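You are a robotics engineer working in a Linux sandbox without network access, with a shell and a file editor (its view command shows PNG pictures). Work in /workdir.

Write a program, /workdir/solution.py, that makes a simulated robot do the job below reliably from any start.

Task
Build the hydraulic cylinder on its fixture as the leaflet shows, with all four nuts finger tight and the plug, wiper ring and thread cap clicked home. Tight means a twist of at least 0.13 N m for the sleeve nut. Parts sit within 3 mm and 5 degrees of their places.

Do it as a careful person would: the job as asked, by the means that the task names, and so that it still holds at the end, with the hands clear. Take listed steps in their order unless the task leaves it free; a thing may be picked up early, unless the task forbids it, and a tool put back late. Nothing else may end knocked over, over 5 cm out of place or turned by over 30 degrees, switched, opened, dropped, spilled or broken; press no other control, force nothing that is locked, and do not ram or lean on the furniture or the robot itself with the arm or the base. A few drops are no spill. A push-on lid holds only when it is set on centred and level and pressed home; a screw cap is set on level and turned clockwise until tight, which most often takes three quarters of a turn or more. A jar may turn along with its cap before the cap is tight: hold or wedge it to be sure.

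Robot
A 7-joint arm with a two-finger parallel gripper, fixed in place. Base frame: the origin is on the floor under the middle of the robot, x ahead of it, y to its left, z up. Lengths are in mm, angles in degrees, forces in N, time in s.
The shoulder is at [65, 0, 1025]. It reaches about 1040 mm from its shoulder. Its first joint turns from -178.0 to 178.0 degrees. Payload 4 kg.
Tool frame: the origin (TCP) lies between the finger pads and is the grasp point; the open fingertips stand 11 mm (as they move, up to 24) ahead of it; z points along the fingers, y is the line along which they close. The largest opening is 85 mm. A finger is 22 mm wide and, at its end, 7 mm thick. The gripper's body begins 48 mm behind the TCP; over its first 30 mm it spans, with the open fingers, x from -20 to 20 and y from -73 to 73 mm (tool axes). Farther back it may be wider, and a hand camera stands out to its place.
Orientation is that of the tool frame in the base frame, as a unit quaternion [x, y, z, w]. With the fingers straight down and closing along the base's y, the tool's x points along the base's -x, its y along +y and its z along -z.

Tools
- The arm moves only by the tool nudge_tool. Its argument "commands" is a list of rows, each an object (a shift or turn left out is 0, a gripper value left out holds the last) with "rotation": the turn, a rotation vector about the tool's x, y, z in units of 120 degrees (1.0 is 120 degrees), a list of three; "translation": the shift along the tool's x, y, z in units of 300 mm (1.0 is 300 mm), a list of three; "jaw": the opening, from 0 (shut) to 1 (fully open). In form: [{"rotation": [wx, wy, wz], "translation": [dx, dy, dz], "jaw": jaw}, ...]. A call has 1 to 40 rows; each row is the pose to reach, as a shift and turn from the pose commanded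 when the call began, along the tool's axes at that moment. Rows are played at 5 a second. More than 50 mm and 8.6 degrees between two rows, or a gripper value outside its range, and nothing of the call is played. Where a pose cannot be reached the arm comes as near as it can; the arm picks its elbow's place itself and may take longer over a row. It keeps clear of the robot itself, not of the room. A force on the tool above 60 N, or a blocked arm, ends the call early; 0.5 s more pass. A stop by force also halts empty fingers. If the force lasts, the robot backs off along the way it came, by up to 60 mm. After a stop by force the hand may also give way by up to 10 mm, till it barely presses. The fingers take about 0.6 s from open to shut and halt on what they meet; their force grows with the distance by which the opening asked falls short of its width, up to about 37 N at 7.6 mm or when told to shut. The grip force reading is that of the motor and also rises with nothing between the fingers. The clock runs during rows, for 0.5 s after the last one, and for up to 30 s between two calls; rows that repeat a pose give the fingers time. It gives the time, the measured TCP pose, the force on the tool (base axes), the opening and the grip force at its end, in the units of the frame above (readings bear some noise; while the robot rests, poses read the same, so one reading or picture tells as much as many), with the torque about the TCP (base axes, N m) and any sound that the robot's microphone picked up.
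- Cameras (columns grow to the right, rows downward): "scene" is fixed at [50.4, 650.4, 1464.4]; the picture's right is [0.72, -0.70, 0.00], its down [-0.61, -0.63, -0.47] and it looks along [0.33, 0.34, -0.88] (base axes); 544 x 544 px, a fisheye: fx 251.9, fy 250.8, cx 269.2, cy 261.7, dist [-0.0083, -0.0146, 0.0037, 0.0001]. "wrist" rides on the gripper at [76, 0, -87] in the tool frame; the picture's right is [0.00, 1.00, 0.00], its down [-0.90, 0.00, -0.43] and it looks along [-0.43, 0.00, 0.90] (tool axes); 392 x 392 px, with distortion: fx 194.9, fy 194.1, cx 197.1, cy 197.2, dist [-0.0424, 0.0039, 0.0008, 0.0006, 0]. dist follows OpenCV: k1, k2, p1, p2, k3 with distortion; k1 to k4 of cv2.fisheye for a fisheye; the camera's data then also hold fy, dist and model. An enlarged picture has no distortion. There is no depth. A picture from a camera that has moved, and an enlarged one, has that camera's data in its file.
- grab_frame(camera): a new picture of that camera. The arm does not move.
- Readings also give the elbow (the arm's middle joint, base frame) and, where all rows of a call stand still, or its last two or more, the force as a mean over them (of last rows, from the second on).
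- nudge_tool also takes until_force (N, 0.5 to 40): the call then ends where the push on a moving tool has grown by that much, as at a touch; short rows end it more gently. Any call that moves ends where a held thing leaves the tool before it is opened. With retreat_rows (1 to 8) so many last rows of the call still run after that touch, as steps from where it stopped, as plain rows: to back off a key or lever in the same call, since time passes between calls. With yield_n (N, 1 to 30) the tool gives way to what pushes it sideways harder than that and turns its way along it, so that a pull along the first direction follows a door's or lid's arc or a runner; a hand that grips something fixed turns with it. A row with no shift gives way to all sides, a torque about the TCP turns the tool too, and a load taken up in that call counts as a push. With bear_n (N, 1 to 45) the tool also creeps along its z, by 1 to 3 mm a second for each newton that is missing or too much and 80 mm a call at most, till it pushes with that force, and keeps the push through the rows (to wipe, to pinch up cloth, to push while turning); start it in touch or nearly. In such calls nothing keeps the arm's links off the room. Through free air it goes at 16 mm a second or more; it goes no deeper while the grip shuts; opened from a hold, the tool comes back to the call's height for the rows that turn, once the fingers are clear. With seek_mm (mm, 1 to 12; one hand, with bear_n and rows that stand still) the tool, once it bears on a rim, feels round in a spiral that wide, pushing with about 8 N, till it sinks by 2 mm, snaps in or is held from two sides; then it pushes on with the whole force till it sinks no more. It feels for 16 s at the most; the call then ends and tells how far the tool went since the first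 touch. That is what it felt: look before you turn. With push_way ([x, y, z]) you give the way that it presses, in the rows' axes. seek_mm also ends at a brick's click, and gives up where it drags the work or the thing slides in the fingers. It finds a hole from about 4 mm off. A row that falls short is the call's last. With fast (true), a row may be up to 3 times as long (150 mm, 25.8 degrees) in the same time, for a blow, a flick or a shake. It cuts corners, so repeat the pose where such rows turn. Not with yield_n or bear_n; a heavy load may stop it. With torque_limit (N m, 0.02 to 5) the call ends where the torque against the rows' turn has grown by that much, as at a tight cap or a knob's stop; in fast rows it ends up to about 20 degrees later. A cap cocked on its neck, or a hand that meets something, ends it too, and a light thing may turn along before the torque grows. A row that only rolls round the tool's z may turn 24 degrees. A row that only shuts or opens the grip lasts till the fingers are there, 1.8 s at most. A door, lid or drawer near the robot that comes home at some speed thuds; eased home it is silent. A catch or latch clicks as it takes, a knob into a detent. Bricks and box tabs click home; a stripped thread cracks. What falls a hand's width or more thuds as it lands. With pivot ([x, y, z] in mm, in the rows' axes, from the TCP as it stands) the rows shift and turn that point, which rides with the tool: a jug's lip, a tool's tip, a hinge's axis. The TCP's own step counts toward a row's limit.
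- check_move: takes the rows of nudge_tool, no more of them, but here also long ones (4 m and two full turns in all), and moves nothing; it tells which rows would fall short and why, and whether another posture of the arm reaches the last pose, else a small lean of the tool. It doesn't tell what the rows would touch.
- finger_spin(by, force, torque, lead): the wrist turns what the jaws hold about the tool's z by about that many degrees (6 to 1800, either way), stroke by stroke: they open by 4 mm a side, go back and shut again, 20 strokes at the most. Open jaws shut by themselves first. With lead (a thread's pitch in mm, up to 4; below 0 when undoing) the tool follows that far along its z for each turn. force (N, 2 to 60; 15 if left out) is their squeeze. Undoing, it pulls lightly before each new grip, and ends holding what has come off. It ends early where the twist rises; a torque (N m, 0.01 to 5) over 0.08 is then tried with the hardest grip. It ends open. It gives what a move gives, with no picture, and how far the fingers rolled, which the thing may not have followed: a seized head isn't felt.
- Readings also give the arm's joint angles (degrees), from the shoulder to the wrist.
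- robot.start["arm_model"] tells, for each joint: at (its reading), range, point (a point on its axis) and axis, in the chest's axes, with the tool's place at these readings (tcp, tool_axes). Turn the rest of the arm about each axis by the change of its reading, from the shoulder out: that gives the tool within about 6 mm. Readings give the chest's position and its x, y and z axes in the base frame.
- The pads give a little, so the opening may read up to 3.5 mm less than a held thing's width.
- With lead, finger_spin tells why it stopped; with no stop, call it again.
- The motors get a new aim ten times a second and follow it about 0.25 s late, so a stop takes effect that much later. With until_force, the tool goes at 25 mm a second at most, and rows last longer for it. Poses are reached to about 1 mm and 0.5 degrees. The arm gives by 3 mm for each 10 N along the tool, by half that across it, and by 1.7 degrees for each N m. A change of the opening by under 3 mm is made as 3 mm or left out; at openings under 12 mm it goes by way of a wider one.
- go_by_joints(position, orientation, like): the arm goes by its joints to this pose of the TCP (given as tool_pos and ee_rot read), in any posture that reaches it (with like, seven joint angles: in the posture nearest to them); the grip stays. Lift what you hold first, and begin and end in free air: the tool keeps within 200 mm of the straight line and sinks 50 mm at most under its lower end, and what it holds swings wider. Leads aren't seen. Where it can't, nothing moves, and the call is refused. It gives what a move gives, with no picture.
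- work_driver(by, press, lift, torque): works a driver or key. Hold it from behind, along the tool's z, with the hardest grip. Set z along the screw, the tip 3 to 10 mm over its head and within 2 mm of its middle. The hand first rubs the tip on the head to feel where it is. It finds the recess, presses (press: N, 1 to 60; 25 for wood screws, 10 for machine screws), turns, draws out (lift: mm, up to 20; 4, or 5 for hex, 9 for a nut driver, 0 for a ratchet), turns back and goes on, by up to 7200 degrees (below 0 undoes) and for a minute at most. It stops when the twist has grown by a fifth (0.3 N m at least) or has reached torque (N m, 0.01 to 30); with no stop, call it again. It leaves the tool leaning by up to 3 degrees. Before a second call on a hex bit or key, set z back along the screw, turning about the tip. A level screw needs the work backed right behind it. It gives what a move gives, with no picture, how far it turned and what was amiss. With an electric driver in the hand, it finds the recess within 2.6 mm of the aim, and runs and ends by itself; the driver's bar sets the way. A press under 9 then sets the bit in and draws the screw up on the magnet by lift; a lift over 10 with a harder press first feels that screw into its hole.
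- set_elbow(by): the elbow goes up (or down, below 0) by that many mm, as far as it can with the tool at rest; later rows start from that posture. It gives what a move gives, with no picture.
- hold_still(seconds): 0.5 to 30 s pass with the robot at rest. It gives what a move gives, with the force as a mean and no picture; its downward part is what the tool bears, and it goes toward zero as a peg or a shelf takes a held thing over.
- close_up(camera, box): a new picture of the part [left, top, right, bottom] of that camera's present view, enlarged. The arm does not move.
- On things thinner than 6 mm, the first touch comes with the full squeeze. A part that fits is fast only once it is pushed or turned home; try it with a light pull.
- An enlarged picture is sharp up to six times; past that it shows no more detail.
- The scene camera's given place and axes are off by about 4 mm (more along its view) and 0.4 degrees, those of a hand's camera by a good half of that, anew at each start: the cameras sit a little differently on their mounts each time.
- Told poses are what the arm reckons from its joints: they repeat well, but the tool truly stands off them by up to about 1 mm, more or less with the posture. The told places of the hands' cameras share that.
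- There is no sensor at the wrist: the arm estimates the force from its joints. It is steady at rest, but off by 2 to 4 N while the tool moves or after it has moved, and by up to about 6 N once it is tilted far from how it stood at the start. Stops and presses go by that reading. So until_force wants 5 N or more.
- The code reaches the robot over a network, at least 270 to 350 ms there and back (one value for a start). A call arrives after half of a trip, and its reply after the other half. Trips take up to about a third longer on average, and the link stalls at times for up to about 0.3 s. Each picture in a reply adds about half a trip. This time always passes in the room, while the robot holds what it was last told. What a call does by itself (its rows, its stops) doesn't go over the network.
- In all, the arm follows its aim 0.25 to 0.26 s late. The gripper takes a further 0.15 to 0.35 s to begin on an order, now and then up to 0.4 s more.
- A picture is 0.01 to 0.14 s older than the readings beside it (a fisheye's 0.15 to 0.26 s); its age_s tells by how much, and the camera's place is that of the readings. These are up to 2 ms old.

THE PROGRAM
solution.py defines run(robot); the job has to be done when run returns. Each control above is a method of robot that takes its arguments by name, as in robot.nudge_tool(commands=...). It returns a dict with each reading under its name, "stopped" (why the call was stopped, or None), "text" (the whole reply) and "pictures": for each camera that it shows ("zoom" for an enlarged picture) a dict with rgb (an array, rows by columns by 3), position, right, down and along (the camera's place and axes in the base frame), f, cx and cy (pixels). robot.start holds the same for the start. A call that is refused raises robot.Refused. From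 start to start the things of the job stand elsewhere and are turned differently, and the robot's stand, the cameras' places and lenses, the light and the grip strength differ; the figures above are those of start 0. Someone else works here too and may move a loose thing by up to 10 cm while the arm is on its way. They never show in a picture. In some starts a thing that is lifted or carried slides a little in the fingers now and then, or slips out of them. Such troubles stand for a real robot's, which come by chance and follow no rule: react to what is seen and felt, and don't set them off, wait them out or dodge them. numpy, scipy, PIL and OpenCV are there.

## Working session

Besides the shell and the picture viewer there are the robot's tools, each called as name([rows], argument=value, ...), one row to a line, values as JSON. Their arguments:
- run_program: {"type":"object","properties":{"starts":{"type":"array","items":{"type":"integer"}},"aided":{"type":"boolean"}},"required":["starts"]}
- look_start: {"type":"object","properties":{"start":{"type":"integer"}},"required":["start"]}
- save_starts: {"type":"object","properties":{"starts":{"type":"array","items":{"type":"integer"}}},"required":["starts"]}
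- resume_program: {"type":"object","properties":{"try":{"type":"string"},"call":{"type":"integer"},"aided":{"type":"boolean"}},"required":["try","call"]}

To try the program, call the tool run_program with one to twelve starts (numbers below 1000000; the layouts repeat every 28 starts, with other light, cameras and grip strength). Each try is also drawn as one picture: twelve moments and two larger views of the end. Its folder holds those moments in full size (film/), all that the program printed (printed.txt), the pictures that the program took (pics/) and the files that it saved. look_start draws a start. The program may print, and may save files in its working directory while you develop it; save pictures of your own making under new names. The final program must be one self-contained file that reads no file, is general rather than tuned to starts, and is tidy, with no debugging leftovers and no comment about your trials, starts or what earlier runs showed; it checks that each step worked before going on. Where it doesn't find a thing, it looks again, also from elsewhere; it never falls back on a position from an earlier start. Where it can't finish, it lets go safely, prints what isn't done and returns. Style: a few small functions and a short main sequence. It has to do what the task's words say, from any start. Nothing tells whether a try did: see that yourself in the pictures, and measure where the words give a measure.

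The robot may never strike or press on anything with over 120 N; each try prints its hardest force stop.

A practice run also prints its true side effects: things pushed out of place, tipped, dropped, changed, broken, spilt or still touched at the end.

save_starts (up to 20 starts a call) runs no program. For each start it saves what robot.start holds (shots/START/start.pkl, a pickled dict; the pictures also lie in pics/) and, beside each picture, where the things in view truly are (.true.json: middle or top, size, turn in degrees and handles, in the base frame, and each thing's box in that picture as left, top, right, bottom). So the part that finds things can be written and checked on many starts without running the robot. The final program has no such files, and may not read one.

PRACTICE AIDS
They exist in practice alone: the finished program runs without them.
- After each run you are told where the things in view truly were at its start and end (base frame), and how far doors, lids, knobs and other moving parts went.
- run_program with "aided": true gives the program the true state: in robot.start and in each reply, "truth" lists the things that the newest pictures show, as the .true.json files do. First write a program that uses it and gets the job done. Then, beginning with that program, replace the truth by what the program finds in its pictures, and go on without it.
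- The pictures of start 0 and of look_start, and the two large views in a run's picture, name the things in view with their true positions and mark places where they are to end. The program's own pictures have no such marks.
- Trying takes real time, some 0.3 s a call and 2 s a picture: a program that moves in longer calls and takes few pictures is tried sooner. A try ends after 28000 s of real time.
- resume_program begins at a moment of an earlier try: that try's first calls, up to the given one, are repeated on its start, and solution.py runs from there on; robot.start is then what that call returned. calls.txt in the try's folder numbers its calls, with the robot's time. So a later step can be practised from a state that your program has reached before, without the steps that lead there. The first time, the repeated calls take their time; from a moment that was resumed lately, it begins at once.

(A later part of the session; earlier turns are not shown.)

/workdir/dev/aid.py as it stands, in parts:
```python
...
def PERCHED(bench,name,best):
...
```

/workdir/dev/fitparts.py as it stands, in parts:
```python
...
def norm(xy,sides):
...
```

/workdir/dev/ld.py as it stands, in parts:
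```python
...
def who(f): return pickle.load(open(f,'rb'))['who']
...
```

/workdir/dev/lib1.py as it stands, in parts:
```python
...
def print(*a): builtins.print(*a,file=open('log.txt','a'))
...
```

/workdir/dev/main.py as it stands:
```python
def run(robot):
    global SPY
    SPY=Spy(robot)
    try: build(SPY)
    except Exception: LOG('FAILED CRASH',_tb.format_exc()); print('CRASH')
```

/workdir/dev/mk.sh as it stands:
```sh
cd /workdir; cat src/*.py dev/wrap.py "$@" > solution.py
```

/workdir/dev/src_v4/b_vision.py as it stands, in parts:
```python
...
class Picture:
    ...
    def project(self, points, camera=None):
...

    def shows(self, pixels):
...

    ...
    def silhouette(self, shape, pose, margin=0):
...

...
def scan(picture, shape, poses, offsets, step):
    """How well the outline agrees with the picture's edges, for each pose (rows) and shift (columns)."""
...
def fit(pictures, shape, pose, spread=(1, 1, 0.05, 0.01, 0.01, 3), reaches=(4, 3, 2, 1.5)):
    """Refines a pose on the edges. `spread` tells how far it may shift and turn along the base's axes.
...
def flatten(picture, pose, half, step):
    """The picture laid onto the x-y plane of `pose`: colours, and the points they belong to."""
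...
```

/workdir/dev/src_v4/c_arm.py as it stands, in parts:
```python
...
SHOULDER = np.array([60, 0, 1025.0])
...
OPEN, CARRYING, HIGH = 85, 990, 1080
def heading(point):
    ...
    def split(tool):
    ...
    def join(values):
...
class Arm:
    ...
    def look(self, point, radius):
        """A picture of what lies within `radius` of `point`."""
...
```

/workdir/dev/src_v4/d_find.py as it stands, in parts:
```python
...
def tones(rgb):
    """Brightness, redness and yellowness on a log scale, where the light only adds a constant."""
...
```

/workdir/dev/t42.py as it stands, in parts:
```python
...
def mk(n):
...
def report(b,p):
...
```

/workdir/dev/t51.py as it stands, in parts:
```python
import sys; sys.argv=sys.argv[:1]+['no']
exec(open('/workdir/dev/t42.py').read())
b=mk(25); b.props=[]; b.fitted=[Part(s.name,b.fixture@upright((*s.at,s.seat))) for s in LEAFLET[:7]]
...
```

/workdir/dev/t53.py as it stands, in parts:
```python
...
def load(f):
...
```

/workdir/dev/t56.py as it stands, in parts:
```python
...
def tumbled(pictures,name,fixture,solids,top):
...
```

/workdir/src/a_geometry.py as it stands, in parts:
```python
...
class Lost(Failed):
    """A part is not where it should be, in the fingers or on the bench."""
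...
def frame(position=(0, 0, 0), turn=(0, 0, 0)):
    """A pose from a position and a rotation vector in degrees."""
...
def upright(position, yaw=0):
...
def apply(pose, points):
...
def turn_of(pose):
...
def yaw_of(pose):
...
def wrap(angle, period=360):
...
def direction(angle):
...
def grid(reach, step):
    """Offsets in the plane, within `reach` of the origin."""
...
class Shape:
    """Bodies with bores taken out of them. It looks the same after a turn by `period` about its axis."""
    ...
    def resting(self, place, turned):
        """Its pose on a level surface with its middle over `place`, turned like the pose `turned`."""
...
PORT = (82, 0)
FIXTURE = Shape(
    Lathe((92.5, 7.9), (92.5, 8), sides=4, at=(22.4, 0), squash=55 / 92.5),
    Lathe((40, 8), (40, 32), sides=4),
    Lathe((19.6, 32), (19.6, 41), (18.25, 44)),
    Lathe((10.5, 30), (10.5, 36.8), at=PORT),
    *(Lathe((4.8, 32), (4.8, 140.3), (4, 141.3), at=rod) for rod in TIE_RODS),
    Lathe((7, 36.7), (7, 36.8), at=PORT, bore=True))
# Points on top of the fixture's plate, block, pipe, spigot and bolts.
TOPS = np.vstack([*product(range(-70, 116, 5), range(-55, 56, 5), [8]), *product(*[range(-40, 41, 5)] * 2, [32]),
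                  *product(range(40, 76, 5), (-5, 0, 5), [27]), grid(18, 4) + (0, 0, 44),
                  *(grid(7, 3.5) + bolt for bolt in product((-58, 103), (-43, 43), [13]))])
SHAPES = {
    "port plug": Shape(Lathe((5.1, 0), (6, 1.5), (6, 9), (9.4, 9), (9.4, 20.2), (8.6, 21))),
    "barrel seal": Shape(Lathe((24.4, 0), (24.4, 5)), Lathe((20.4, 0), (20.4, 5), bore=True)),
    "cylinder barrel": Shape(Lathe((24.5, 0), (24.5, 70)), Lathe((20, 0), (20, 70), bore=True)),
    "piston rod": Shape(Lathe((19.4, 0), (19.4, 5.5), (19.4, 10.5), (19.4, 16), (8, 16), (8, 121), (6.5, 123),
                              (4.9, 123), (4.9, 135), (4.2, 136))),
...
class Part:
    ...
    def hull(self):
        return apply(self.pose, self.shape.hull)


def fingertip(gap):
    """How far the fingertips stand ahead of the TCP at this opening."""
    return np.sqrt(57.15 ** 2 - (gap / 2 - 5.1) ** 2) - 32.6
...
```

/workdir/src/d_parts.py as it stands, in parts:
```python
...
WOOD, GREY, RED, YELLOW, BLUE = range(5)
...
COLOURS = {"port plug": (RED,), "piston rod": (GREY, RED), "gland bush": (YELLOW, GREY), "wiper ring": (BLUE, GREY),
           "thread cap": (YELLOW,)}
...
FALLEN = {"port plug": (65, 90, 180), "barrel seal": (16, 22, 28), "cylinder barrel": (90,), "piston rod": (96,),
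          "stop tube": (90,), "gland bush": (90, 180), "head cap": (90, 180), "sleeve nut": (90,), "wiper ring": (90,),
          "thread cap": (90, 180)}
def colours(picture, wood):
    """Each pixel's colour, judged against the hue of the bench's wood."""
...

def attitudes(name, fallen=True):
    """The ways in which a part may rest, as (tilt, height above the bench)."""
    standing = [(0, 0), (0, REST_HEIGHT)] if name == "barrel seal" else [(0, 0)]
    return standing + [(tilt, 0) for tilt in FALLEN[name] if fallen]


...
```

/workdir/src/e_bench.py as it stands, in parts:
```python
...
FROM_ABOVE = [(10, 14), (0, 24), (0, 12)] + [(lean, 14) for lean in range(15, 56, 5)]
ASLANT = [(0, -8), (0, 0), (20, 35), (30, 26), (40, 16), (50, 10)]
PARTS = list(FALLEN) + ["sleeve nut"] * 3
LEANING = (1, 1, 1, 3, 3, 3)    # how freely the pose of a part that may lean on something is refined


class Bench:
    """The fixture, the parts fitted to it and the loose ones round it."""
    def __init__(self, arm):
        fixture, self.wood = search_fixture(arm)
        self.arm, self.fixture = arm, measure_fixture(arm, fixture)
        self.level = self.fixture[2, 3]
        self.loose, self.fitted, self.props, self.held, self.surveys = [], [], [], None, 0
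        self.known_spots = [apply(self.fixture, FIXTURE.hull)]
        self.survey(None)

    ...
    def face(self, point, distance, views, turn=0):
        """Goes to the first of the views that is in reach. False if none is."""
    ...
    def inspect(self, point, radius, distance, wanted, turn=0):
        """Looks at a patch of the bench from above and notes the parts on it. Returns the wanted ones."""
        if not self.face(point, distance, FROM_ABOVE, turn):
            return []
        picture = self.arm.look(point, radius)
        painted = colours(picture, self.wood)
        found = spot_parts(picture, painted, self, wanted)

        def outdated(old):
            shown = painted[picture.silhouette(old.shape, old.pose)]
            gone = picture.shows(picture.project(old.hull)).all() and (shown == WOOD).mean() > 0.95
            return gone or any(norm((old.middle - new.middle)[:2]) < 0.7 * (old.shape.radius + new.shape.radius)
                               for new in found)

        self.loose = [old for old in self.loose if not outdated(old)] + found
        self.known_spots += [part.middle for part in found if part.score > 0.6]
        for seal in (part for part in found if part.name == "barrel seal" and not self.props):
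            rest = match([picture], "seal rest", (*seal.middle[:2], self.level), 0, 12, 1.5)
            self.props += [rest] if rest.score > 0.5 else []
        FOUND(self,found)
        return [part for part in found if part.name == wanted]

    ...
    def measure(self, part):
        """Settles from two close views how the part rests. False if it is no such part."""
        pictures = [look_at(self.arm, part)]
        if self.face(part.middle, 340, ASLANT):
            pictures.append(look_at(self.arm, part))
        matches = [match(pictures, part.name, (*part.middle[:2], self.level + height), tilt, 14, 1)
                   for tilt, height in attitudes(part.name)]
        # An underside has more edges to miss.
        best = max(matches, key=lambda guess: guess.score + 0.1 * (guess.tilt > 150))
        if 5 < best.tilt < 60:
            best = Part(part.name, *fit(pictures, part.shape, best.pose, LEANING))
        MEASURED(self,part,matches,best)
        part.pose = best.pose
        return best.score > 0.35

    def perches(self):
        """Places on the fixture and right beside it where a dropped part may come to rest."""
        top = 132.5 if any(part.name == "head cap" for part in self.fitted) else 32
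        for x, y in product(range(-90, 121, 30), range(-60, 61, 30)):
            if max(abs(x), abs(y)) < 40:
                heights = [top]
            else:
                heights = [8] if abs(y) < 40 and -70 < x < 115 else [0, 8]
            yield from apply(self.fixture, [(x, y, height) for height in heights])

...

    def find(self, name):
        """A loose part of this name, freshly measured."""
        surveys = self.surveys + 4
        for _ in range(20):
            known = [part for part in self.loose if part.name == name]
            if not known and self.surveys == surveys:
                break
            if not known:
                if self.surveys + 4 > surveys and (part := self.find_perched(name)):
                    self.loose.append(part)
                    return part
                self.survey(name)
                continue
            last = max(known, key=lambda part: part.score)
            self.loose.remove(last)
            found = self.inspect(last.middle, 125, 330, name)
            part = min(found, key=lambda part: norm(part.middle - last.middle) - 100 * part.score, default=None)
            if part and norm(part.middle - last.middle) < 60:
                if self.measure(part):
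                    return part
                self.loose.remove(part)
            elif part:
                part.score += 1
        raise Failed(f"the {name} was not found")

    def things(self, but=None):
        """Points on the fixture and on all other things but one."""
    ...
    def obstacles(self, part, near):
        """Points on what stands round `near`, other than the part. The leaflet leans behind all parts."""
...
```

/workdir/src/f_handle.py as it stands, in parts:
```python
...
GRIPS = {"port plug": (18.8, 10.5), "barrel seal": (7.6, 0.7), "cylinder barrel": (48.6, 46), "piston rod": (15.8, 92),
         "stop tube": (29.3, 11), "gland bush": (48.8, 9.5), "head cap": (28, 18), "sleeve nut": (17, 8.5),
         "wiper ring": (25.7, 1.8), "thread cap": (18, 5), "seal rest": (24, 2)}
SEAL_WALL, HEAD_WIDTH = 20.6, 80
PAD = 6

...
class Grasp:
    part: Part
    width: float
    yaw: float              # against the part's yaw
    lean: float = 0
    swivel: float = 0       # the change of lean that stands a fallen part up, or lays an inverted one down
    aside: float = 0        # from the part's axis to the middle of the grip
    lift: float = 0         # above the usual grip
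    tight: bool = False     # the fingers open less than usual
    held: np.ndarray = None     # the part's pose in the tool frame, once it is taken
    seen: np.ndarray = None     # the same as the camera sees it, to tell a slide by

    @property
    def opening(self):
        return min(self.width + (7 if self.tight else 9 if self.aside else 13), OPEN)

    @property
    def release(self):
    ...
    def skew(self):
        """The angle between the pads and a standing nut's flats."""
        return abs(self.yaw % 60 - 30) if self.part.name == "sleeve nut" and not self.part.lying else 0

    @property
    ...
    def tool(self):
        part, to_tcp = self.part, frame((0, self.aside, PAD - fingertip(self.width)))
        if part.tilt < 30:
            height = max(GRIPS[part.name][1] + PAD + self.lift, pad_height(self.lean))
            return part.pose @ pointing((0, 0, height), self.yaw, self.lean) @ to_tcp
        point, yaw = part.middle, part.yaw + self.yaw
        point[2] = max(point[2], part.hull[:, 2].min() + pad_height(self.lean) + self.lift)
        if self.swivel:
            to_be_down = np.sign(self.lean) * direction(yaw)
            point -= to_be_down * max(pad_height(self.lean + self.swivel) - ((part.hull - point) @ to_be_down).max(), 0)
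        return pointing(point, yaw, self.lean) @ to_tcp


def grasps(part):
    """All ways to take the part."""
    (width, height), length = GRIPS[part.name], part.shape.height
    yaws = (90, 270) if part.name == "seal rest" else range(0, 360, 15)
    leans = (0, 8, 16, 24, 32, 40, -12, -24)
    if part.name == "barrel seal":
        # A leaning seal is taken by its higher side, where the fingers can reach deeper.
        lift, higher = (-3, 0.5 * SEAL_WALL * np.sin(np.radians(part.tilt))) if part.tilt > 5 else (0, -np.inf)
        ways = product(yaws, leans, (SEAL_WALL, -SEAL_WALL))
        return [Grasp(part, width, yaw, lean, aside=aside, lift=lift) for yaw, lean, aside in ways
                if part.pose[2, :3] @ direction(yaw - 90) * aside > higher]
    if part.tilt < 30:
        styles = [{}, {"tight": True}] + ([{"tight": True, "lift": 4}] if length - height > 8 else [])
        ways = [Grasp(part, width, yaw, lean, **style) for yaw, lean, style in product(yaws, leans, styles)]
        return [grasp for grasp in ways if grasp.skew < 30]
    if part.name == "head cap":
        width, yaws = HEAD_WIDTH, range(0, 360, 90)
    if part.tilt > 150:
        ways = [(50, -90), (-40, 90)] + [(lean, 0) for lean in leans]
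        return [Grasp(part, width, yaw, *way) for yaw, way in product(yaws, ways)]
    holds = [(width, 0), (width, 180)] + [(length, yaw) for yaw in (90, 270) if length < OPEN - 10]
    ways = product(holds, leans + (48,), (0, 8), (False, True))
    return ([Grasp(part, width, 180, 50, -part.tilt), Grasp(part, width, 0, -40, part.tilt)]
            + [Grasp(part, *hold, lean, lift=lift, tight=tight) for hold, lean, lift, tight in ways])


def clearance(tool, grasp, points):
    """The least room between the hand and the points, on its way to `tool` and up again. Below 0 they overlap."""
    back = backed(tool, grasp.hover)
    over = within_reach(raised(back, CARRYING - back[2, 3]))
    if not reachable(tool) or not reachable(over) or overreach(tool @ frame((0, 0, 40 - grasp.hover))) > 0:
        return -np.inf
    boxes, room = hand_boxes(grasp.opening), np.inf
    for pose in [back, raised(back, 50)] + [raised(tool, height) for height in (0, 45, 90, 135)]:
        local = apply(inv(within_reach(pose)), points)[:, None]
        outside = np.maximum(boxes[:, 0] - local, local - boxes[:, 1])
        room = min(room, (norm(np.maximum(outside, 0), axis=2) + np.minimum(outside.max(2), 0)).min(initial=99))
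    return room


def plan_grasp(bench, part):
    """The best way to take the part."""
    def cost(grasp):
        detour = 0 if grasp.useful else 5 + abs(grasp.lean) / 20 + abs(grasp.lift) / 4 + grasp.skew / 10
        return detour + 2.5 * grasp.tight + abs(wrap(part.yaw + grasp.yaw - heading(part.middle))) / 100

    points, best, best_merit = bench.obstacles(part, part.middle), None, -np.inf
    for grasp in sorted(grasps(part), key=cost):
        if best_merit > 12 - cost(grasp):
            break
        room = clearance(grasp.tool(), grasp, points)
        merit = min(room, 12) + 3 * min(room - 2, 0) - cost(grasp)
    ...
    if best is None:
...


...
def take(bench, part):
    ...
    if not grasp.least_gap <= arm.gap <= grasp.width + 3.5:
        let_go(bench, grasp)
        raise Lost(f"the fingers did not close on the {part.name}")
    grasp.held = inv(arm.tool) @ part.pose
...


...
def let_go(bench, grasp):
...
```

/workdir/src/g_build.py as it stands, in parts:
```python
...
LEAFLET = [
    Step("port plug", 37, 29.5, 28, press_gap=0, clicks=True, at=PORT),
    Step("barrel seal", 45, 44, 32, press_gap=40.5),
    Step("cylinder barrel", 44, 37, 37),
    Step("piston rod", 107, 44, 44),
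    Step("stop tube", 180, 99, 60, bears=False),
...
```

```bash
cd /workdir && cat dev/t42.py | head -30; python3 - <<'E'
import pickle
d=pickle.load(open('/workdir/shots/0/start.pkl','rb')); print(d['arm_model']['range'])
E
grep "^    " runs/054_start6/log.txt | tail -22; grep -n "take<" runs/054_start6/log.txt | tail -5 | cut -c1-330
```

```text
exec(open('/workdir/dev/ld.py').read())
for extra in sys.argv[2:]: exec(open(extra).read())
DB=pickle.load(open('/workdir/dev/db.pk','rb'))
def mk(n):
    L=DB[n]; b=Bench.__new__(Bench); b.fixture=L['fixture'].copy(); b.fixture[2,3]=b.level=740; b.fitted=[]
    ps=[Part(t['name'],upright(np.array(t['centre'])-(0,0,SHAPES[t['name']].height/2),t['yaw'])) for t in L['parts']]
    b.loose=[p for p in ps if p.name!='seal rest']; b.props=[p for p in ps if p.name=='seal rest']; return b
def report(b,p):
    try: g=plan_grasp(b,p)
    except Failed: return -99,None
    return clearance(g.tool(),g,b.obstacles(p,p.middle)),g
if sys.argv[1]=='all':
  for n in sorted(DB):
    b=mk(n); out=[]
    for step in LEAFLET:
        cand=[p for p in b.loose if p.name==step.name]
        if step.name=='sleeve nut' and len(cand)==4:
            keep=b.fitted; b.fitted=keep+[Part(step.name,b.fixture@upright((*r,133))) for r in TIE_RODS[:3]]; test=cand
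        else: keep=b.fitted; test=cand if step.name!='sleeve nut' else []
        for p in test:
            room,g=report(b,p)
            if (g and (g.tight or g.skew or g.lift)) or room<(6 if p.name!="barrel seal" else 0.5): out.append(f"{p.name.split()[-1]} {apply(inv(b.fixture),p.middle)[:2].round().astype(int).tolist()} room {room:.1f}"+(f" lean {g.lean} {g.lift} {g.tight} {g.skew}" if g else ''))
        b.fitted=keep+[Part(step.name,b.fixture@upright((*step.at,step.seat)))]; b.loose.remove(cand[0])
    if out: print(n,out,flush=True)
[[-175.0, 175.0], [-126.0, 126.0], [-175.0, 175.0], [2.0, 145.0], [-175.0, 175.0], [-117.0, 117.0], [-175.0, 175.0]]
    sight piston rod [-1.5, 1.4, -0.0] 0.49
    LOST the fingers did not close on the piston rod
    measured piston rod [(0, 0.25), (96, 0.57)] true (96, [-0.7, 0.1, -0.7]) at [-168.0, -0.0, 14.0]
    plan piston rod 96 turn 80 lean -40 96 w 15.8 0 False 0 r 562 -2.7
    sight piston rod [-2.4, 1.2, -0.0] 0.47
    LOST the fingers did not close on the piston rod
    measured piston rod [(0, 0.23), (96, 0.62)] true (96, [-0.9, -0.1, -0.8]) at [-168.0, -0.0, 14.0]
    plan piston rod 96 turn 81 lean -40 96 w 15.8 0 False 0 r 561 -13.8
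    sight piston rod [0.8, -0.4, 0.0] 0.69
    LOST the fingers did not close on the piston rod
    measured piston rod [(0, 0.25), (96, 0.63)] true (96, [-1.0, -0.4, -0.7]) at [-168.0, -1.0, 14.0]
    plan piston rod 96 turn 81 lean -40 96 w 15.8 0 False 0 r 561 -16.1
    sight piston rod [-2.8, 2.2, -0.0] 0.5
    LOST the fingers did not close on the piston rod
    measured piston rod [(0, 0.2), (96, 0.58)] true (96, [-1.0, -0.2, -0.8]) at [-168.0, -0.0, 14.0]
    plan piston rod 96 turn 80 lean -40 96 w 15.8 0 False 0 r 561 -11.7
    sight piston rod [-1.8, 1.3, -0.0] 0.52
    LOST the fingers did not close on the piston rod
    measured piston rod [(0, 0.23), (96, 0.61)] true (96, [-0.7, 0.1, -0.8]) at [-168.0, -0.0, 14.0]
    plan piston rod 96 turn 80 lean -40 96 w 15.8 0 False 0 r 562 -10.1
    sight piston rod [-1.7, 0.4, -0.0] 0.49
    LOST the fingers did not close on the piston rod
401:315 759.7 nudge_ travel<take<fetch<set_on<fit_part {'commands': 16, 'd': [-100.4, -56.9, 127.1], 'jaw': 28.8} p[220.3, 551.9, 822.8] yaw148.0 z[ 31.4 -19.5] F[2.0, 1.0, -0.1] T[0.02, 0.08, -0.35] g28.5/0.0 j[100, 66, 24, 54, 14, 83, 58]  
402:316 close_up look<look_at<take<fetch<set_on<fit_part {'camera': 'wrist', 'box': [110, 98, 288, 276]}
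404:317 764.5 nudge_ take<fetch<set_on<fit_part<build {'commands': 10, 'until_force': 12, 'd': [1.4, -0.5, 70.8], 'jaw': -1.0} p[251.6, 535.4, 780.0] yaw147.7 z[ 31.4 -18.8] F[0.7, 0.6, -0.9] T[-0.02, -0.09, -0.44] g28.5/0.0 j[98, 66, 23, 61, 15, 73, 57] stopped in row 10: the force on the tool changed by as much as was asked; t
405:318 765.9 nudge_ jaws<let_go<take<fetch<set_on {'commands': 3, 'd': [0.0, 0.0, 0.0], 'jaw': 24.8} p[251.9, 535.7, 780.3] yaw147.7 z[ 31.4 -18.8] F[1.1, 1.3, -0.4] T[-0.03, -0.22, -0.4] g24.5/0.1 j[98, 66, 23, 61, 15, 73, 57]  ['mean force: [0.91, 0.96, -0.57]']
406:319 768.0 nudge_ let_go<take<fetch<set_on<fit_part {'commands': 6, 'd': [0.0, 0.0, -60.0], 'jaw': -1.0} p[218.3, 555.2, 826.2] yaw147.8 z[ 31.5 -18.6] F[1.5, 0.7, -1.5] T[-0.01, 0.06, -0.43] g24.5/0.1 j[100, 65, 23, 54, 15, 82, 58]  
```

```bash
cd /workdir && cp -r src dev/src_v5a && python3 - <<'E'
def sub(f,a,b):
    s=open(f).read(); assert s.count(a)==1,(f,a,s.count(a)); open(f,'w').write(s.replace(a,b))
f='src/e_bench.py'
s=open(f).read()
i=s.index('    def perches(self):'); j=s.index('    def find(self, name):')
s=s[:i]+'''    def overlaps(self, part):
        """Whether a part in this pose would be sunk into the bench or into another thing."""
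        solids = self.loose + self.fitted + [Part("fixture", self.fixture)]
        return (part.hull[:, 2].min() < self.level - 3 or part.holds(apply(self.fixture, TOPS - (0, 0, 2.5))).any()
                or any(solid.holds(part.hull).mean() > 0.05 for solid in solids)
                or any(norm(other.middle - part.middle) < 12 for other in self.loose + self.fitted))

    def find_perched(self, name):
        """Looks from all sides for a part that has dropped on the fixture. None if there is none."""
        middle, pictures = apply(self.fixture, (20, 0, 50)), []
        for views, turn in ((FROM_ABOVE, 0), (ASLANT, -120), (ASLANT, 0), (ASLANT, 120)):
            if self.face(middle, 300, views, turn + 10 * (self.surveys % 3 - 1)):
                pictures.append(self.arm.look(middle, 130))
        top = 132.5 if any(part.name == "head cap" for part in self.fitted) else 32
        places = np.vstack([grid(135, 3) + (20, 0, 0), grid(110, 3) + (20, 0, 8), grid(60, 3) + (0, 0, top)])
        guesses = tumbled(pictures, name, apply(self.fixture, places), self.fitted + [Part("fixture", self.fixture)])
        likely = [part for part in guesses
                  if part.score > 0.58 and not self.overlaps(part) and in_its_colour(pictures, part, self.wood)]
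        PERCHED(self,name,max(likely, key=lambda part: part.score, default=None))
        return max(likely, key=lambda part: part.score, default=None)

'''+s[j:]
s=s.replace('''LEANING = (1, 1, 1, 3, 3, 3)    # how freely the pose of a part that may lean on something is refined
''','').replace('best.pose, LEANING))','best.pose, (1, 1, 1, 3, 3, 3)))')
open(f,'w').write(s)
sub('src/a_geometry.py','''        return apply(self.pose, self.shape.hull)
''','''        return apply(self.pose, self.shape.hull)

    def holds(self, points):
        return self.shape.holds(apply(inv(self.pose), points))
''')
sub('src/d_parts.py','''def attitudes(name''','''def tumbled(pictures, name, places, others):
    """Guesses at a part that rests at any tilt on one of the places, partly hidden by the others."""
    shape, centre = SHAPES[name], places.mean(0)
    turns = Rotation.random(int(12 * shape.size), random_state=0).as_rotvec(degrees=True)
    poses = [shape.resting(centre, frame(turn=turn)) for turn in turns]
    poses = [pose for pose in poses if Part(name, pose).tilt < max(FALLEN[name]) + 35]
    scores = sum(scan(picture, shape, poses, places - centre, 3) for picture in pictures)
    rows, scores, guesses = scores.argmax(0), scores.max(0), []
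    for picture in pictures:
        picture.others = others
    for _ in range(60):
        best = scores.argmax()
        scores[norm(places - places[best], axis=1) < 7] = -np.inf
        pose = frame(places[best] - centre) @ poses[rows[best]]
        guesses.append(Part(name, *fit(pictures, shape, pose, (2, 2, 2, 6, 6, 6), (6, 6, 4, 3, 2, 1.5))))
    return guesses


def in_its_colour(pictures, part, wood):
    shown = [colours(picture, wood)[picture.silhouette(part.shape, part.pose)] for picture in pictures]
    return (np.concatenate(shown) == COLOURS.get(part.name, (GREY,))[0]).mean() > 0.2


def attitudes(name''')
E
cat > dev/t57.py <<'E'
exec(open('/workdir/dev/ld.py').read())
import time
from multiprocessing import Pool
cv2.setNumThreads(1)
def groups():
    for run in sorted(glob.glob('/workdir/runs/05[34]_start*')):
        fs=[f for f in sorted(glob.glob(run+'/p*.pk')) if '_views' in who(f)]
        names=re.findall(r'DROPPED ([a-z ]+) \d',open(run+'/log.txt').read())
        for i,n in enumerate(names): yield run,n,fs[4*i:4*i+4]
    yield '/workdir/runs/055_start9','piston rod',[f'/workdir/runs/055_start9/p{n:04d}.pk' for n in (147,149,152,154)]
    yield '/workdir/runs/055_start9','piston rod',[f'/workdir/runs/055_start9/p{n:04d}.pk' for n in (172,175,178,180)]
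def job(a):
    run,name,fs=a; ps=[load(f) for f in fs]; fx=ps[0].fixture; t0=time.time()
    b=Bench.__new__(Bench); b.fixture=fx; b.level=fx[2,3]; b.fitted=ps[0].fitted; b.loose=[]
    rgb,points=flatten(ps[0],fx,(250,150),5); b.wood=np.median(tones(rgb[ps[0].shows(ps[0].project(points))&(norm(apply(inv(fx),points)[...,:2]-(20,0),axis=-1)>105)]),0)[1:]
    ts=[t for p in ps for t in p.truth if t['name'] in SHAPES]
    places = np.vstack([grid(135, 3) + (20, 0, 0), grid(110, 3) + (20, 0, 8), grid(60, 3) + (0, 0, 32)])
    gs=tumbled(ps,name,apply(fx,places),b.fitted+[Part('fixture',fx)])
    out=sorted([(p,k) for k,p in enumerate(gs) if p.score>0.45 and not b.overlaps(p)],key=lambda o:-o[0].score)
    def near(p):
        t=min(ts,key=lambda t:norm(t['centre']-p.middle)); return f"{t['name'].split()[-1]} {norm(t['centre']-p.middle):.0f}" if norm(t['centre']-p.middle)<15 else str(apply(inv(fx),p.middle).round().astype(int).tolist())
    keep=[]
    for p,k in out:
        if all(norm(p.middle-q.middle)>12 for q,_ in keep): keep.append((p,k))
    return f"{run[-11:]} {name} {time.time()-t0:.0f}s | "+' | '.join(f"s{p.score:.2f} c{int(in_its_colour(ps,p,b.wood))} #{k} t{p.tilt:.0f} {near(p)}" for p,k in keep[:3])
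if __name__=='__main__':
    G=list(groups())[::-1]
    if sys.argv[1]=='neg': G=[(G[k][0],n,G[k][2]) for k,n in zip((0,5,6,9,0,6,10,0,6,12,1,6,15,0,7,6,0),['sleeve nut']*4+['wiper ring']*3+['thread cap']*3+['gland bush']*3+['stop tube']*2+['head cap']*2)]
    with Pool(2) as P:
        for l in P.imap(job,G): print(l,flush=True)
E
OMP_NUM_THREADS=1 OPENBLAS_NUM_THREADS=1 python3 dev/t57.py pos > /tmp/pos.txt 2>&1; OMP_NUM_THREADS=1 OPENBLAS_NUM_THREADS=1 python3 dev/t57.py neg > /tmp/neg.txt 2>&1; cat /tmp/pos.txt /tmp/neg.txt
```

```text
Still running in the background as job /tmp/bash_jobs.1000/31baed505e82 (pid 8323).
```

```bash
cat /tmp/pos.txt /tmp/neg.txt
```

```text
/055_start9 piston rod 114s | s0.73 c1 #0 t79 rod 1
/055_start9 piston rod 114s | s0.73 c1 #0 t79 rod 1
/054_start6 piston rod 113s | 
/054_start6 cylinder barrel 58s | s0.70 c1 #47 t90 barrel 1
/054_start6 barrel seal 18s | s0.87 c1 #0 t1 seal 2
054_start27 barrel seal 17s | 
054_start24 stop tube 28s | s0.85 c1 #0 t90 tube 1 | s0.46 c1 #16 t90 [62, -121, 16]
054_start24 piston rod 113s | 
054_start24 cylinder barrel 58s | 
054_start24 barrel seal 17s | 
054_start17 barrel seal 18s | 
054_start16 cylinder barrel 56s | 
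054_start16 barrel seal 18s | 
/054_start1 barrel seal 17s | s0.51 c1 #18 t62 [64, -3, 28] | s0.46 c1 #13 t64 [2, 44, 32]
/053_start6 barrel seal 18s | s0.87 c1 #0 t20 seal 1
/053_start6 port plug 19s | 
053_start27 barrel seal 17s | s0.81 c1 #0 t19 seal 1
053_start27 port plug 21s | s0.67 c0 #1 t2 nut 1 | s0.55 c0 #32 t25 [88, 3, 18] | s0.52 c0 #0 t8 nut 1
053_start24 barrel seal 18s | s0.91 c1 #0 t21 seal 2
053_start24 port plug 20s | s0.63 c0 #0 t6 nut 1 | s0.52 c0 #9 t89 [-16, 51, 17]
053_start17 barrel seal 18s | 
053_start17 port plug 21s | 
053_start13 barrel seal 17s | s0.66 c1 #1 t37 seal 3
053_start13 port plug 21s | 
/053_start0 port plug 21s | s0.67 c0 #0 t6 nut 1 | s0.45 c0 #2 t9 ring 6
/055_start9 sleeve nut 22s | s0.86 c1 #0 t0 nut 1 | s0.47 c1 #36 t85 [61, 0, 39] | s0.47 c1 #47 t118 nut 13
054_start27 sleeve nut 21s | s0.94 c1 #0 t1 nut 1 | s0.89 c1 #1 t1 nut 1
054_start24 sleeve nut 21s | s0.97 c1 #0 t0 nut 1 | s0.57 c1 #40 t91 [84, 0, 18] | s0.57 c1 #50 t99 tube 7
054_start24 sleeve nut 20s | s0.97 c1 #0 t0 nut 1 | s0.63 c1 #26 t91 [84, 0, 17] | s0.50 c1 #44 t88 [57, 9, 44]
/055_start9 wiper ring 20s | s0.61 c0 #6 t93 [43, -10, 45] | s0.59 c0 #23 t79 [56, -78, 23] | s0.57 c0 #56 t103 [50, -41, 22]
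054_start24 wiper ring 20s | s0.74 c0 #0 t96 [11, 46, 23] | s0.65 c0 #29 t95 [15, 43, 48] | s0.61 c0 #53 t96 [30, 44, 47]
054_start17 wiper ring 18s | s0.59 c0 #13 t86 [3, -47, 19] | s0.53 c0 #27 t91 [60, 1, 42] | s0.49 c0 #15 t90 [-19, -47, 20]
/055_start9 thread cap 22s | s0.66 c0 #4 t10 nut 3 | s0.58 c0 #26 t6 [85, -2, 17] | s0.55 c0 #8 t50 tube 7
054_start24 thread cap 22s | s0.68 c0 #12 t5 [86, 0, 16] | s0.52 c0 #0 t12 nut 4 | s0.46 c0 #20 t12 tube 6
054_start16 thread cap 20s | s0.58 c0 #28 t8 [85, 1, 19]
/055_start9 gland bush 48s | 
054_start24 gland bush 49s | 
/053_start6 gland bush 46s | 
/055_start9 stop tube 27s | s0.89 c1 #0 t1 tube 1
054_start24 stop tube 27s | 
054_start24 head cap 122s | 
/055_start9 head cap 120s | 
```

```bash
cd /workdir && python3 - <<'E'
def sub(f,a,b):
    s=open(f).read(); assert s.count(a)==1,(f,a,s.count(a)); open(f,'w').write(s.replace(a,b))
sub('src/d_parts.py','''    turns = Rotation.random(int(12 * shape.size), random_state=0).as_rotvec(degrees=True)
    poses = [shape.resting(centre, frame(turn=turn)) for turn in turns]
    poses = [pose for pose in poses if Part(name, pose).tilt < max(FALLEN[name]) + 35]
''','''    turns = [frame(turn=turn) for turn in Rotation.random(2000, random_state=0).as_rotvec(degrees=True)]
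    turns = [turn for turn in turns if Part(name, turn).tilt < max(FALLEN[name]) + 35]
    poses = [shape.resting(centre, turn) for turn in turns[:200 + int(10 * shape.size)]]
''')
sub('src/a_geometry.py','''# Points on top of the fixture's plate, block, pipe, spigot and bolts.''','''# Points on top of the fixture's plate, block, pipe, spigot, rails, port and bolts.''')
sub('src/a_geometry.py','''grid(18, 4) + (0, 0, 44),
''','''grid(18, 4) + (0, 0, 44),
                  *product(range(-20, 21, 5), (-45, 45), [16]), *(grid(7, 3.5) + (*PORT, z) for z in (20, 28)),
''')
sub('src/e_bench.py','part.score > 0.58','part.score > 0.6')
f='src/f_handle.py'
sub(f,'''    lift: float = 0         # above the usual grip
''','''    lift: float = 0         # above the usual grip
    along: float = 0        # from a lying part's middle towards its top
''')
sub(f,'''        if part.tilt < 30:
            height = max(''','''        if part.tilt < 30 or self.aside:
            height = max(''')
sub(f,'''        point, yaw = part.middle, part.yaw + self.yaw
''','''        point, yaw = part.middle + self.along * part.pose[:3, 2], part.yaw + self.yaw
''')
sub(f,'''    holds = [(width, 0), (width, 180)] + [(length, yaw) for yaw in (90, 270) if length < OPEN - 10]
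    ways = product(holds, leans + (48,), (0, 8), (False, True))
    return ([Grasp(part, width, 180, 50, -part.tilt), Grasp(part, width, 0, -40, part.tilt)]
            + [Grasp(part, *hold, lean, lift=lift, tight=tight) for hold, lean, lift, tight in ways])
''','''    shifts = {"piston rod": (0, -18, -36, 18), "cylinder barrel": (0, -22, 22)}.get(part.name, (0,))
    holds = [*product([width], (0, 180), shifts), *((length, yaw, 0) for yaw in (90, 270) if length < OPEN - 10)]
    ways = product(holds, leans + (48, -36), (0, 8), (False, True))
    raising = [Grasp(part, width, 180, 50, -part.tilt), Grasp(part, width, 0, -40, part.tilt)]
    return (raising if part.tilt < 105 else []) + [Grasp(part, size, yaw, lean, lift=lift, along=along, tight=tight)
                                                   for (size, yaw, along), lean, lift, tight in ways]
''')
sub(f,'''    """The best way to take the part."""
    def cost(grasp):
        detour = 0 if grasp.useful else 5 + abs(grasp.lean) / 20 + abs(grasp.lift) / 4 + grasp.skew / 10
        return detour + 2.5 * grasp.tight + abs(wrap(part.yaw + grasp.yaw - heading(part.middle))) / 100

    points, best, best_merit = bench.obstacles(part, part.middle), None, -np.inf
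''','''    """The best way to take the part. A way that has missed before counts as worse."""
    def cost(grasp):
        tool = grasp.tool()
        detour = 5 + abs(grasp.lean) / 20 + abs(grasp.lift) / 4 + (abs(grasp.along) + grasp.skew) / 10
        misses = sum(norm((old - tool)[:3, 3]) < 8 and norm(turn_of(inv(old) @ tool)) < 12 for old in bench.misses)
        twist = abs(wrap(yaw_of(tool) - heading(part.middle)))
        return (0 if grasp.useful else detour) + 2.5 * grasp.tight + 4 * misses ** 2 + twist / 100

    points, best, best_merit = bench.obstacles(part, part.middle), None, -np.inf
    if part.name == "piston rod":
        points = np.vstack([points, part.hull[part.shape.hull[:, 2] < 16]])
''')
sub(f,'''        let_go(bench, grasp)
        raise Lost(f"the fingers did not''','''        bench.misses.append(tool)
        let_go(bench, grasp)
        raise Lost(f"the fingers did not''')
sub('src/e_bench.py','''        self.loose, self.fitted, self.props, self.held, self.surveys = [], [], [], None, 0
''','''        self.loose, self.fitted, self.props, self.held = [], [], [], None
        self.misses, self.surveys = [], 0
''')
E
cat > dev/t58.py <<'E'
import sys,os; os.environ['OMP_NUM_THREADS']='1'; os.environ['OPENBLAS_NUM_THREADS']='1'; N=int(sys.argv[1]); sys.argv=sys.argv[:1]+['no']+sys.argv[2:]
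exec(open('/workdir/dev/t42.py').read())
import time
from multiprocessing import Pool
def case(seed):
    rng=np.random.default_rng(seed); n=int(rng.integers(28)); k=int(rng.integers(13)); name=LEAFLET[k].name
    b=mk(n); b.misses=[]; b.known_spots=[apply(b.fixture,FIXTURE.hull)]+[p.middle for p in b.loose]
    for s in LEAFLET[:k+1]:
        last=next(p for p in b.loose if p.name==s.name); b.loose.remove(last)
    b.fitted=[Part(s.name,b.fixture@upright((*s.at,s.seat))) for s in LEAFLET[:k]]
    tilt=0 if name in('barrel seal','head cap') else rng.choice(FALLEN[name]+(0,)*(name!='piston rod'))
    tree=cKDTree(b.things())
    while True:
        spot=last.middle+(b.fixture[:3,3]-last.middle)*max(rng.uniform(-.7,1),0)+rng.normal(0,60,3); spot[2]=740
        x,y,_=apply(inv(b.fixture),spot)
        if -68<x<113 and abs(y)<53: spot[2]=748.01
        if max(abs(x),abs(y))<40 or abs(y)>215: continue
        p=Part(name,last.shape.resting(spot,upright((0,0,0),rng.uniform(0,360))@frame(turn=(0,tilt,0))))
        solid=Shape(*[l for l in p.shape.lathes if not l.bore])
        if not solid.holds(apply(inv(p.pose),b.things())).any() and not Part('fixture',b.fixture).holds(p.hull).any(): break
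    b.loose.append(p); return b,p
def one(seed):
    b,p=case(seed); room,g=report(b,p)
    return seed,p.name,round(p.tilt),apply(inv(b.fixture),p.middle).round().astype(int).tolist(),round(wrap(p.yaw-yaw_of(b.fixture))),round(norm((p.middle-SHOULDER)[:2])),round(float(room),1)
if __name__=='__main__':
  with Pool(2) as P: R=P.map(one,range(N),4)
  for r in R:
    if r[-1]<-0.5: print(*r)
  print(len(R),'none',sum(r[-1]<-50 for r in R),'neg',sum(-50<r[-1]<-0.5 for r in R))
E
time python3 dev/t58.py 400
```

```text
33 gland bush 180 [72, 29, 16] 179 534 -1.6
40 sleeve nut 90 [66, -16, 17] -144 607 -99.0
76 sleeve nut 90 [77, 23, 17] -113 645 -99.0
131 sleeve nut 90 [16, -78, 9] 6 491 -99.0
174 wiper ring 90 [81, 25, 21] 16 543 -2.2
197 thread cap 0 [50, -8, 18] 39 519 -1.2
220 wiper ring 0 [-47, 73, 5] -104 692 -1.9
238 gland bush 90 [91, -23, 32] -81 502 -99.0
252 sleeve nut 0 [50, 21, 18] -54 597 -1.9
267 sleeve nut 0 [76, 18, 18] -117 585 -99.0
292 sleeve nut 90 [81, 18, 17] -12 583 -99.0
336 thread cap 0 [60, -26, 18] -85 511 -2.4
339 piston rod 96 [-66, 21, 22] -105 642 -99.0
374 barrel seal 0 [-97, -42, 3] 40 650 -1.7
391 port plug 65 [-7, 82, 9] -104 652 -99.0
400 none 8 neg 7
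real	2m39.299s
user	4m46.561s
sys	0m23.793s
```

```bash
cd /workdir && python3 - <<'E'
def sub(f,a,b):
    s=open(f).read(); assert s.count(a)==1,(f,a,s.count(a)); open(f,'w').write(s.replace(a,b))
f='src/f_handle.py'
s=open(f).read()
i=s.index('def grasps(part):'); j=s.index('def clearance(')
s=s[:i]+'''def seal_grasps(seal, width):
    """The seal is taken by its wall; a leaning one by its higher side, where the fingers can reach deeper."""
    lift, higher = (-3, 0.5 * SEAL_WALL * np.sin(np.radians(seal.tilt))) if seal.tilt > 5 else (0, -np.inf)
    return [Grasp(seal, width, yaw, lean, aside=aside, lift=lift)
            for yaw, lean, aside in product(YAWS, LEANS, (SEAL_WALL, -SEAL_WALL))
            if seal.pose[2, :3] @ direction(yaw - 90) * aside > (-1 if seal.lying else higher)]


def standing_grasps(part, width):
    yaws = (90, 270) if part.name == "seal rest" else YAWS
    tall = part.shape.height - GRIPS[part.name][1] > 8
    styles = [{}, {"tight": True}] + ([{"tight": True, "lift": 4}] if tall else [])
    ways = [Grasp(part, width, yaw, lean, **style) for yaw, lean, style in product(yaws, LEANS, styles)]
    return [grasp for grasp in ways if grasp.skew < 30]


def inverted_grasps(part, width):
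    yaws = range(0, 360, 90) if part.name == "head cap" else YAWS
    ways = [(50, -90), (-40, 90)] + [(lean, 0) for lean in LEANS]
    return [Grasp(part, width, yaw, *way) for yaw, way in product(yaws, ways)]


def lying_grasps(part, width):
    """Two ways that stand the part up, and further ones, across it or by its ends, that only move it."""
    length = part.shape.height
    shifts = {"piston rod": (0, -18, -36, 18), "cylinder barrel": (0, -22, 22)}.get(part.name, (0,))
    holds = [*product([width], (0, 180, 20, 160, 200, 340) if length < 25 else (0, 180), shifts),
             *product([length], (90, 270) if length < OPEN - 10 else (), [0])]
    ways = [Grasp(part, size, yaw, lean, lift=lift, along=along, tight=tight)
            for (size, yaw, along), lean, lift, tight in product(holds, LEANS + (48, -36), (0, 8), (False, True))]
    raising = [Grasp(part, width, 180, 50, -part.tilt), Grasp(part, width, 0, -40, part.tilt)]
    return (raising if part.tilt < 105 else []) + [grasp for grasp in ways if not (grasp.tight and grasp.skew)]


def grasps(part):
    """All ways to take the part."""
    width = HEAD_WIDTH if part.name == "head cap" and part.tilt > 30 else GRIPS[part.name][0]
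    if part.name == "barrel seal":
        return seal_grasps(part, width)
    return (lying_grasps if part.lying else standing_grasps if part.tilt < 90 else inverted_grasps)(part, width)


'''+s[j:]
open(f,'w').write(s)
sub(f,'''PAD = 6
''','''PAD = 6
YAWS, LEANS = range(0, 360, 15), (0, 8, 16, 24, 32, 40, -12, -24)
''')
sub(f,'''        """The angle between the pads and a standing nut's flats."""
        return abs(self.yaw % 60 - 30) if self.part.name == "sleeve nut" and not self.part.lying else 0
''','''        """The angle between the pads and a lying part's sides or a standing nut's flats."""
        if self.part.lying:
            return abs(wrap(self.yaw, 90))
        return abs(self.yaw % 60 - 30) if self.part.name == "sleeve nut" else 0
''')
E
time python3 dev/t58.py 400
cat > dev/t59.py <<'E'
import sys; sys.argv=['','x']
src=open('/workdir/dev/t57.py').read().split("def job")[0]; exec(src)
def LOG(*a): print(*a)
def PERCHED(*a): pass
def job(a):
    run,name,fs=a; ps=[load(f) for f in fs]; fx=ps[0].fixture
    b=Bench.__new__(Bench); b.fixture=fx; b.level=fx[2,3]; b.fitted=ps[0].fitted; b.props=[]; b.misses=[]; b.surveys=1
    ts={tuple(t['centre']):t for p in ps for t in p.truth if t['name'] in FALLEN and t['name']!=name and t['centre'][2]<760}
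    b.loose=[Part(t['name'],upright((*t['centre'][:2],b.level),t['yaw'])) for t in ts.values()]
    rgb,points=flatten(ps[0],fx,(250,150),5); b.wood=np.median(tones(rgb[ps[0].shows(ps[0].project(points))&(norm(apply(inv(fx),points)[...,:2]-(20,0),axis=-1)>105)]),0)[1:]
    it=iter(ps)
    class A: look=staticmethod(lambda *a: next(it))
    b.arm=A; b.face=lambda *a: True
    p=b.find_perched(name); print(run[-11:],name,p and (round(p.score,2),round(p.tilt),apply(inv(fx),p.middle).round().tolist()))
    if p:
        b.loose.append(p)
        try: g=plan_grasp(b,p); print('     along',g.along,'yaw',g.yaw,'room',clearance(g.tool(),g,b.obstacles(p,p.middle)),'z',g.tool()[:3,2].round(2),flush=True)
        except Failed as e: print(e,flush=True)
G=[g for g in groups() if (g[0][-11:].strip('/'),g[1]) in (('055_start9','piston rod'),('054_start1','barrel seal'),('053_start13','barrel seal'),('054_start24','stop tube'),('053_start6','barrel seal'),('053_start27','barrel seal'))][:-1]
with Pool(2) as P: P.map(job,G[::-1],1)
E
OMP_NUM_THREADS=1 OPENBLAS_NUM_THREADS=1 python3 dev/t59.py
```

```text
33 gland bush 180 [72, 29, 16] 179 534 -1.6
40 sleeve nut 90 [66, -16, 17] -144 607 -99.0
76 sleeve nut 90 [77, 23, 17] -113 645 -99.0
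174 wiper ring 90 [81, 25, 21] 16 543 -2.2
197 thread cap 0 [50, -8, 18] 39 519 -1.2
220 wiper ring 0 [-47, 73, 5] -104 692 -1.9
252 sleeve nut 0 [50, 21, 18] -54 597 -1.9
267 sleeve nut 0 [76, 18, 18] -117 585 -99.0
292 sleeve nut 90 [81, 18, 17] -12 583 -99.0
336 thread cap 0 [60, -26, 18] -85 511 -2.4
339 piston rod 96 [-66, 21, 22] -105 642 -99.0
374 barrel seal 0 [-97, -42, 3] 40 650 -1.7
400 none 5 neg 7
054_start24 stop tube (np.float64(0.9), 91, [-7.0, -79.0, 15.0])
    plan stop tube 91 turn 135 lean -24 0 w 29.3 0 False 0.0 r 489 4.3
     along 0 yaw 0 room 11.894704179676088 z [ 0.41 -0.04 -0.91]
/054_start1 barrel seal (np.float64(0.78), 46, [-35.0, -26.0, 29.0])
    plan barrel seal 46 turn 43 lean 0 0 w 7.6 -3 False 15.0 r 592 -21.6
     along 0 yaw 285 room -1.9102484236208745 z [ 0.7  -0.17 -0.7 ]
/055_start9 piston rod (np.float64(0.73), 79, [48.0, -21.0, 32.0])
there is no room to take the piston rod
/053_start6 barrel seal (np.float64(0.87), 20, [12.0, 3.0, 43.0])
    plan barrel seal 20 turn -1 lean 8 0 w 7.6 -3 False 0 r 521 -10.1
     along 0 yaw 315 room 0.5202135448049683 z [-0.19  0.28 -0.94]
053_start27 barrel seal (np.float64(0.8), 18, [-17.0, -0.0, 42.0])
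    plan barrel seal 18 turn -21 lean 0 0 w 7.6 -3 False 0 r 594 -14.2
     along 0 yaw 180 room -0.5481626762206311 z [-0.   -0.32 -0.95]
053_start13 barrel seal (np.float64(0.65), 37, [-29.0, -37.0, 26.0])
    plan barrel seal 37 turn -4 lean -12 0 w 7.6 -3 False 45.0 r 537 -24.2
     along 0 yaw 225 room -1.7875594846335723 z [ 0.43 -0.05 -0.9 ]
real	2m54.497s
user	5m15.880s
sys	0m25.545s
```

```bash
cd /workdir && python3 - <<'E'
def sub(f,a,b):
    s=open(f).read(); assert s.count(a)==1,(f,a,s.count(a)); open(f,'w').write(s.replace(a,b))
f='src/f_handle.py'
sub(f,'''    shifts = {"piston rod": (0, -18, -36, 18), "cylinder barrel": (0, -22, 22)}.get(part.name, (0,))
    holds = [*product([width], (0, 180, 20, 160, 200, 340) if length < 25 else (0, 180), shifts),
             *product([length], (90, 270) if length < OPEN - 10 else (), [0])]
    ways = [Grasp(part, size, yaw, lean, lift=lift, along=along, tight=tight)
            for (size, yaw, along), lean, lift, tight in product(holds, LEANS + (48, -36), (0, 8), (False, True))]
''','''    sections = [(width, 0)] + FURTHER_SECTIONS.get(part.name, [])
    holds = [*product(sections, (0, 180, 20, 160, 200, 340) if length < 25 else (0, 180)),
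             *product([(length, 0)], (90, 270) if length < OPEN - 10 else ())]
    ways = [Grasp(part, size, yaw, lean, lift=lift, along=along, tight=tight)
            for ((size, along), yaw), lean, lift, tight in product(holds, LEANS + (48, -36), (0, 8), (False, True))]
''')
sub(f,'''SEAL_WALL, HEAD_WIDTH = 20.6, 80
''','''# Where else a long part may be taken when it lies: its width there, and the way from its middle.
FURTHER_SECTIONS = {"piston rod": [(15.8, -18), (15.8, -36), (15.8, 18), (38.8, -59)],
                    "cylinder barrel": [(48.6, -22), (48.6, 22)]}
SEAL_WALL, HEAD_WIDTH = 20.6, 80
''')
sub(f,'''        if self.part.lying:
            return abs(wrap(self.yaw, 90))''','''        if self.part.lying and not self.aside:
            return abs(wrap(self.yaw, 90))''')
E
OMP_NUM_THREADS=1 OPENBLAS_NUM_THREADS=1 python3 dev/t59.py; sh dev/mk.sh dev/aid.py dev/main.py
```

```text
054_start24 stop tube (np.float64(0.9), 91, [-7.0, -79.0, 15.0])
    plan stop tube 91 turn 135 lean -24 0 w 29.3 0 False 0.0 r 489 4.3
     along 0 yaw 0 room 11.894704179676088 z [ 0.41 -0.04 -0.91]
/054_start1 barrel seal (np.float64(0.78), 46, [-35.0, -26.0, 29.0])
    plan barrel seal 46 turn -107 lean -24 0 w 7.6 -3 False 0 r 592 -19.9
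     along 0 yaw 135 room -1.5657735865603861 z [ 0.38 -0.02 -0.92]
/055_start9 piston rod (np.float64(0.73), 79, [48.0, -21.0, 32.0])
    plan piston rod 79 turn -4 lean 0 0 w 38.8 0 False 0.0 r 500 -7.8
     along -59 yaw 0 room 3.151445882011785 z [ 0. -0. -1.]
/053_start6 barrel seal (np.float64(0.87), 20, [12.0, 3.0, 43.0])
    plan barrel seal 20 turn -1 lean 8 0 w 7.6 -3 False 0 r 521 -10.1
     along 0 yaw 315 room 0.5202135448049683 z [-0.19  0.28 -0.94]
053_start27 barrel seal (np.float64(0.8), 18, [-17.0, -0.0, 42.0])
    plan barrel seal 18 turn -21 lean 0 0 w 7.6 -3 False 0 r 594 -14.2
     along 0 yaw 180 room -0.5481626762206311 z [-0.   -0.32 -0.95]
053_start13 barrel seal (np.float64(0.65), 37, [-29.0, -37.0, 26.0])
    plan barrel seal 37 turn -4 lean -12 0 w 7.6 -3 False 0 r 537 -19.7
     along 0 yaw 225 room -1.7875594846335723 z [ 0.43 -0.05 -0.9 ]
```

run_program(starts=[9], aided=true)

```text
start 9: the program ran to its end; ended at 1574 s after 457 calls; force stops 0; side effects: none; picture: runs/056_start9/film.png
truly, at the start (base frame, mm): barrel seal middle [186.0, 560.0, 754.0], turned -67.0 degrees; cylinder barrel middle [61.0, 562.0, 775.0], turned -77.0 degrees; piston rod middle [317.0, 329.0, 808.0], turned 114.0 degrees; stop tube middle [408.0, 542.0, 751.0], turned 80.0 degrees; gland bush middle [297.0, 684.0, 749.0], turned -1.0 degrees; head cap middle [531.0, 143.0, 754.0], turned -39.0 degrees; sleeve nut middle [275.0, 374.0, 750.0], turned 116.0 degrees; sleeve nut middle [361.0, 194.0, 750.0], turned -104.0 degrees; sleeve nut middle [223.0, 357.0, 750.0], turned -89.0 degrees; sleeve nut middle [429.0, 259.0, 750.0], turned -102.0 degrees; wiper ring middle [580.0, 419.0, 745.0], turned -94.0 degrees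; port plug middle [580.0, 273.0, 750.0], turned -51.0 degrees; thread cap middle [507.0, 346.0, 749.0], turned 0.0 degrees
truly, at the end (base frame, mm): barrel seal middle [353.0, 439.0, 774.0], turned -96.0 degrees; cylinder barrel middle [354.0, 439.0, 812.0], turned -122.0 degrees; piston rod middle [354.0, 439.0, 852.0], turned 107.0 degrees; head cap middle [353.0, 439.0, 870.0], turned -46.0 degrees; sleeve nut middle [353.0, 396.0, 882.0], turned -72.0 degrees; sleeve nut middle [396.0, 439.0, 882.0], turned 72.0 degrees; sleeve nut middle [353.0, 481.0, 882.0], turned 61.0 degrees; sleeve nut middle [311.0, 439.0, 882.0], turned 144.0 degrees; wiper ring middle [353.0, 439.0, 889.0], turned -49.0 degrees; thread cap middle [354.0, 439.0, 916.0], turned 0.0 degrees; seal rest middle [186.0, 560.0, 746.0], turned -67.0 degrees
the piston rod did not sit well in the fingers; trying again
the head cap is not where it was; trying again
the head cap slipped out; trying again
The cylinder is built.
```

```bash
cd /workdir && grep -l "N0" dev/e*.py; for f in $(grep -l "N0" dev/e*.py | tail -1); do cat $f; done; sed -n 120,127p runs/055_start9/calls.txt | cut -c1-150; cat dev/aid.py | head -3 | cut -c1-200
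```

```text
dev/e12.py
dev/e13.py
dev/e14.py
dev/e15.py
dev/e16.py
N0=225
def run(robot):
    global SPY
    SPY=Spy(robot); arm=Arm(SPY)
    fx=upright((494.77,438.65,739.78),-44.99)
    def T():
        arm.look(apply(arm.tool,(0,0,25)),70)
        for t in SPY._last:
            if t['name'] in('head cap','gland bush','piston rod') or 'fix' in t['name']: LOG('   ',t['name'],apply(inv(fx),t['centre']).round(1).tolist(),t['yaw'],t['tilt'],t['foot_top_z'])
    T()
    arm.play([arm.aim]*5,bear_n=12,seek_mm=2)
    T()
    arm.shift(-3,1,until_force=8)
    T()
120 260.1 s nudge_tool
121 260.5 s close_up
122 262.8 s nudge_tool
123 264.4 s nudge_tool
124 265.8 s nudge_tool
125 266.2 s close_up
126 289.5 s nudge_tool
127 289.9 s close_up
def DBG(*a): pass
def _near(arm,part,r=60):
    ts=[t for t in arm.robot._last or [] if t['name']==part.name and norm(t['centre']-part.middle)<r]
```

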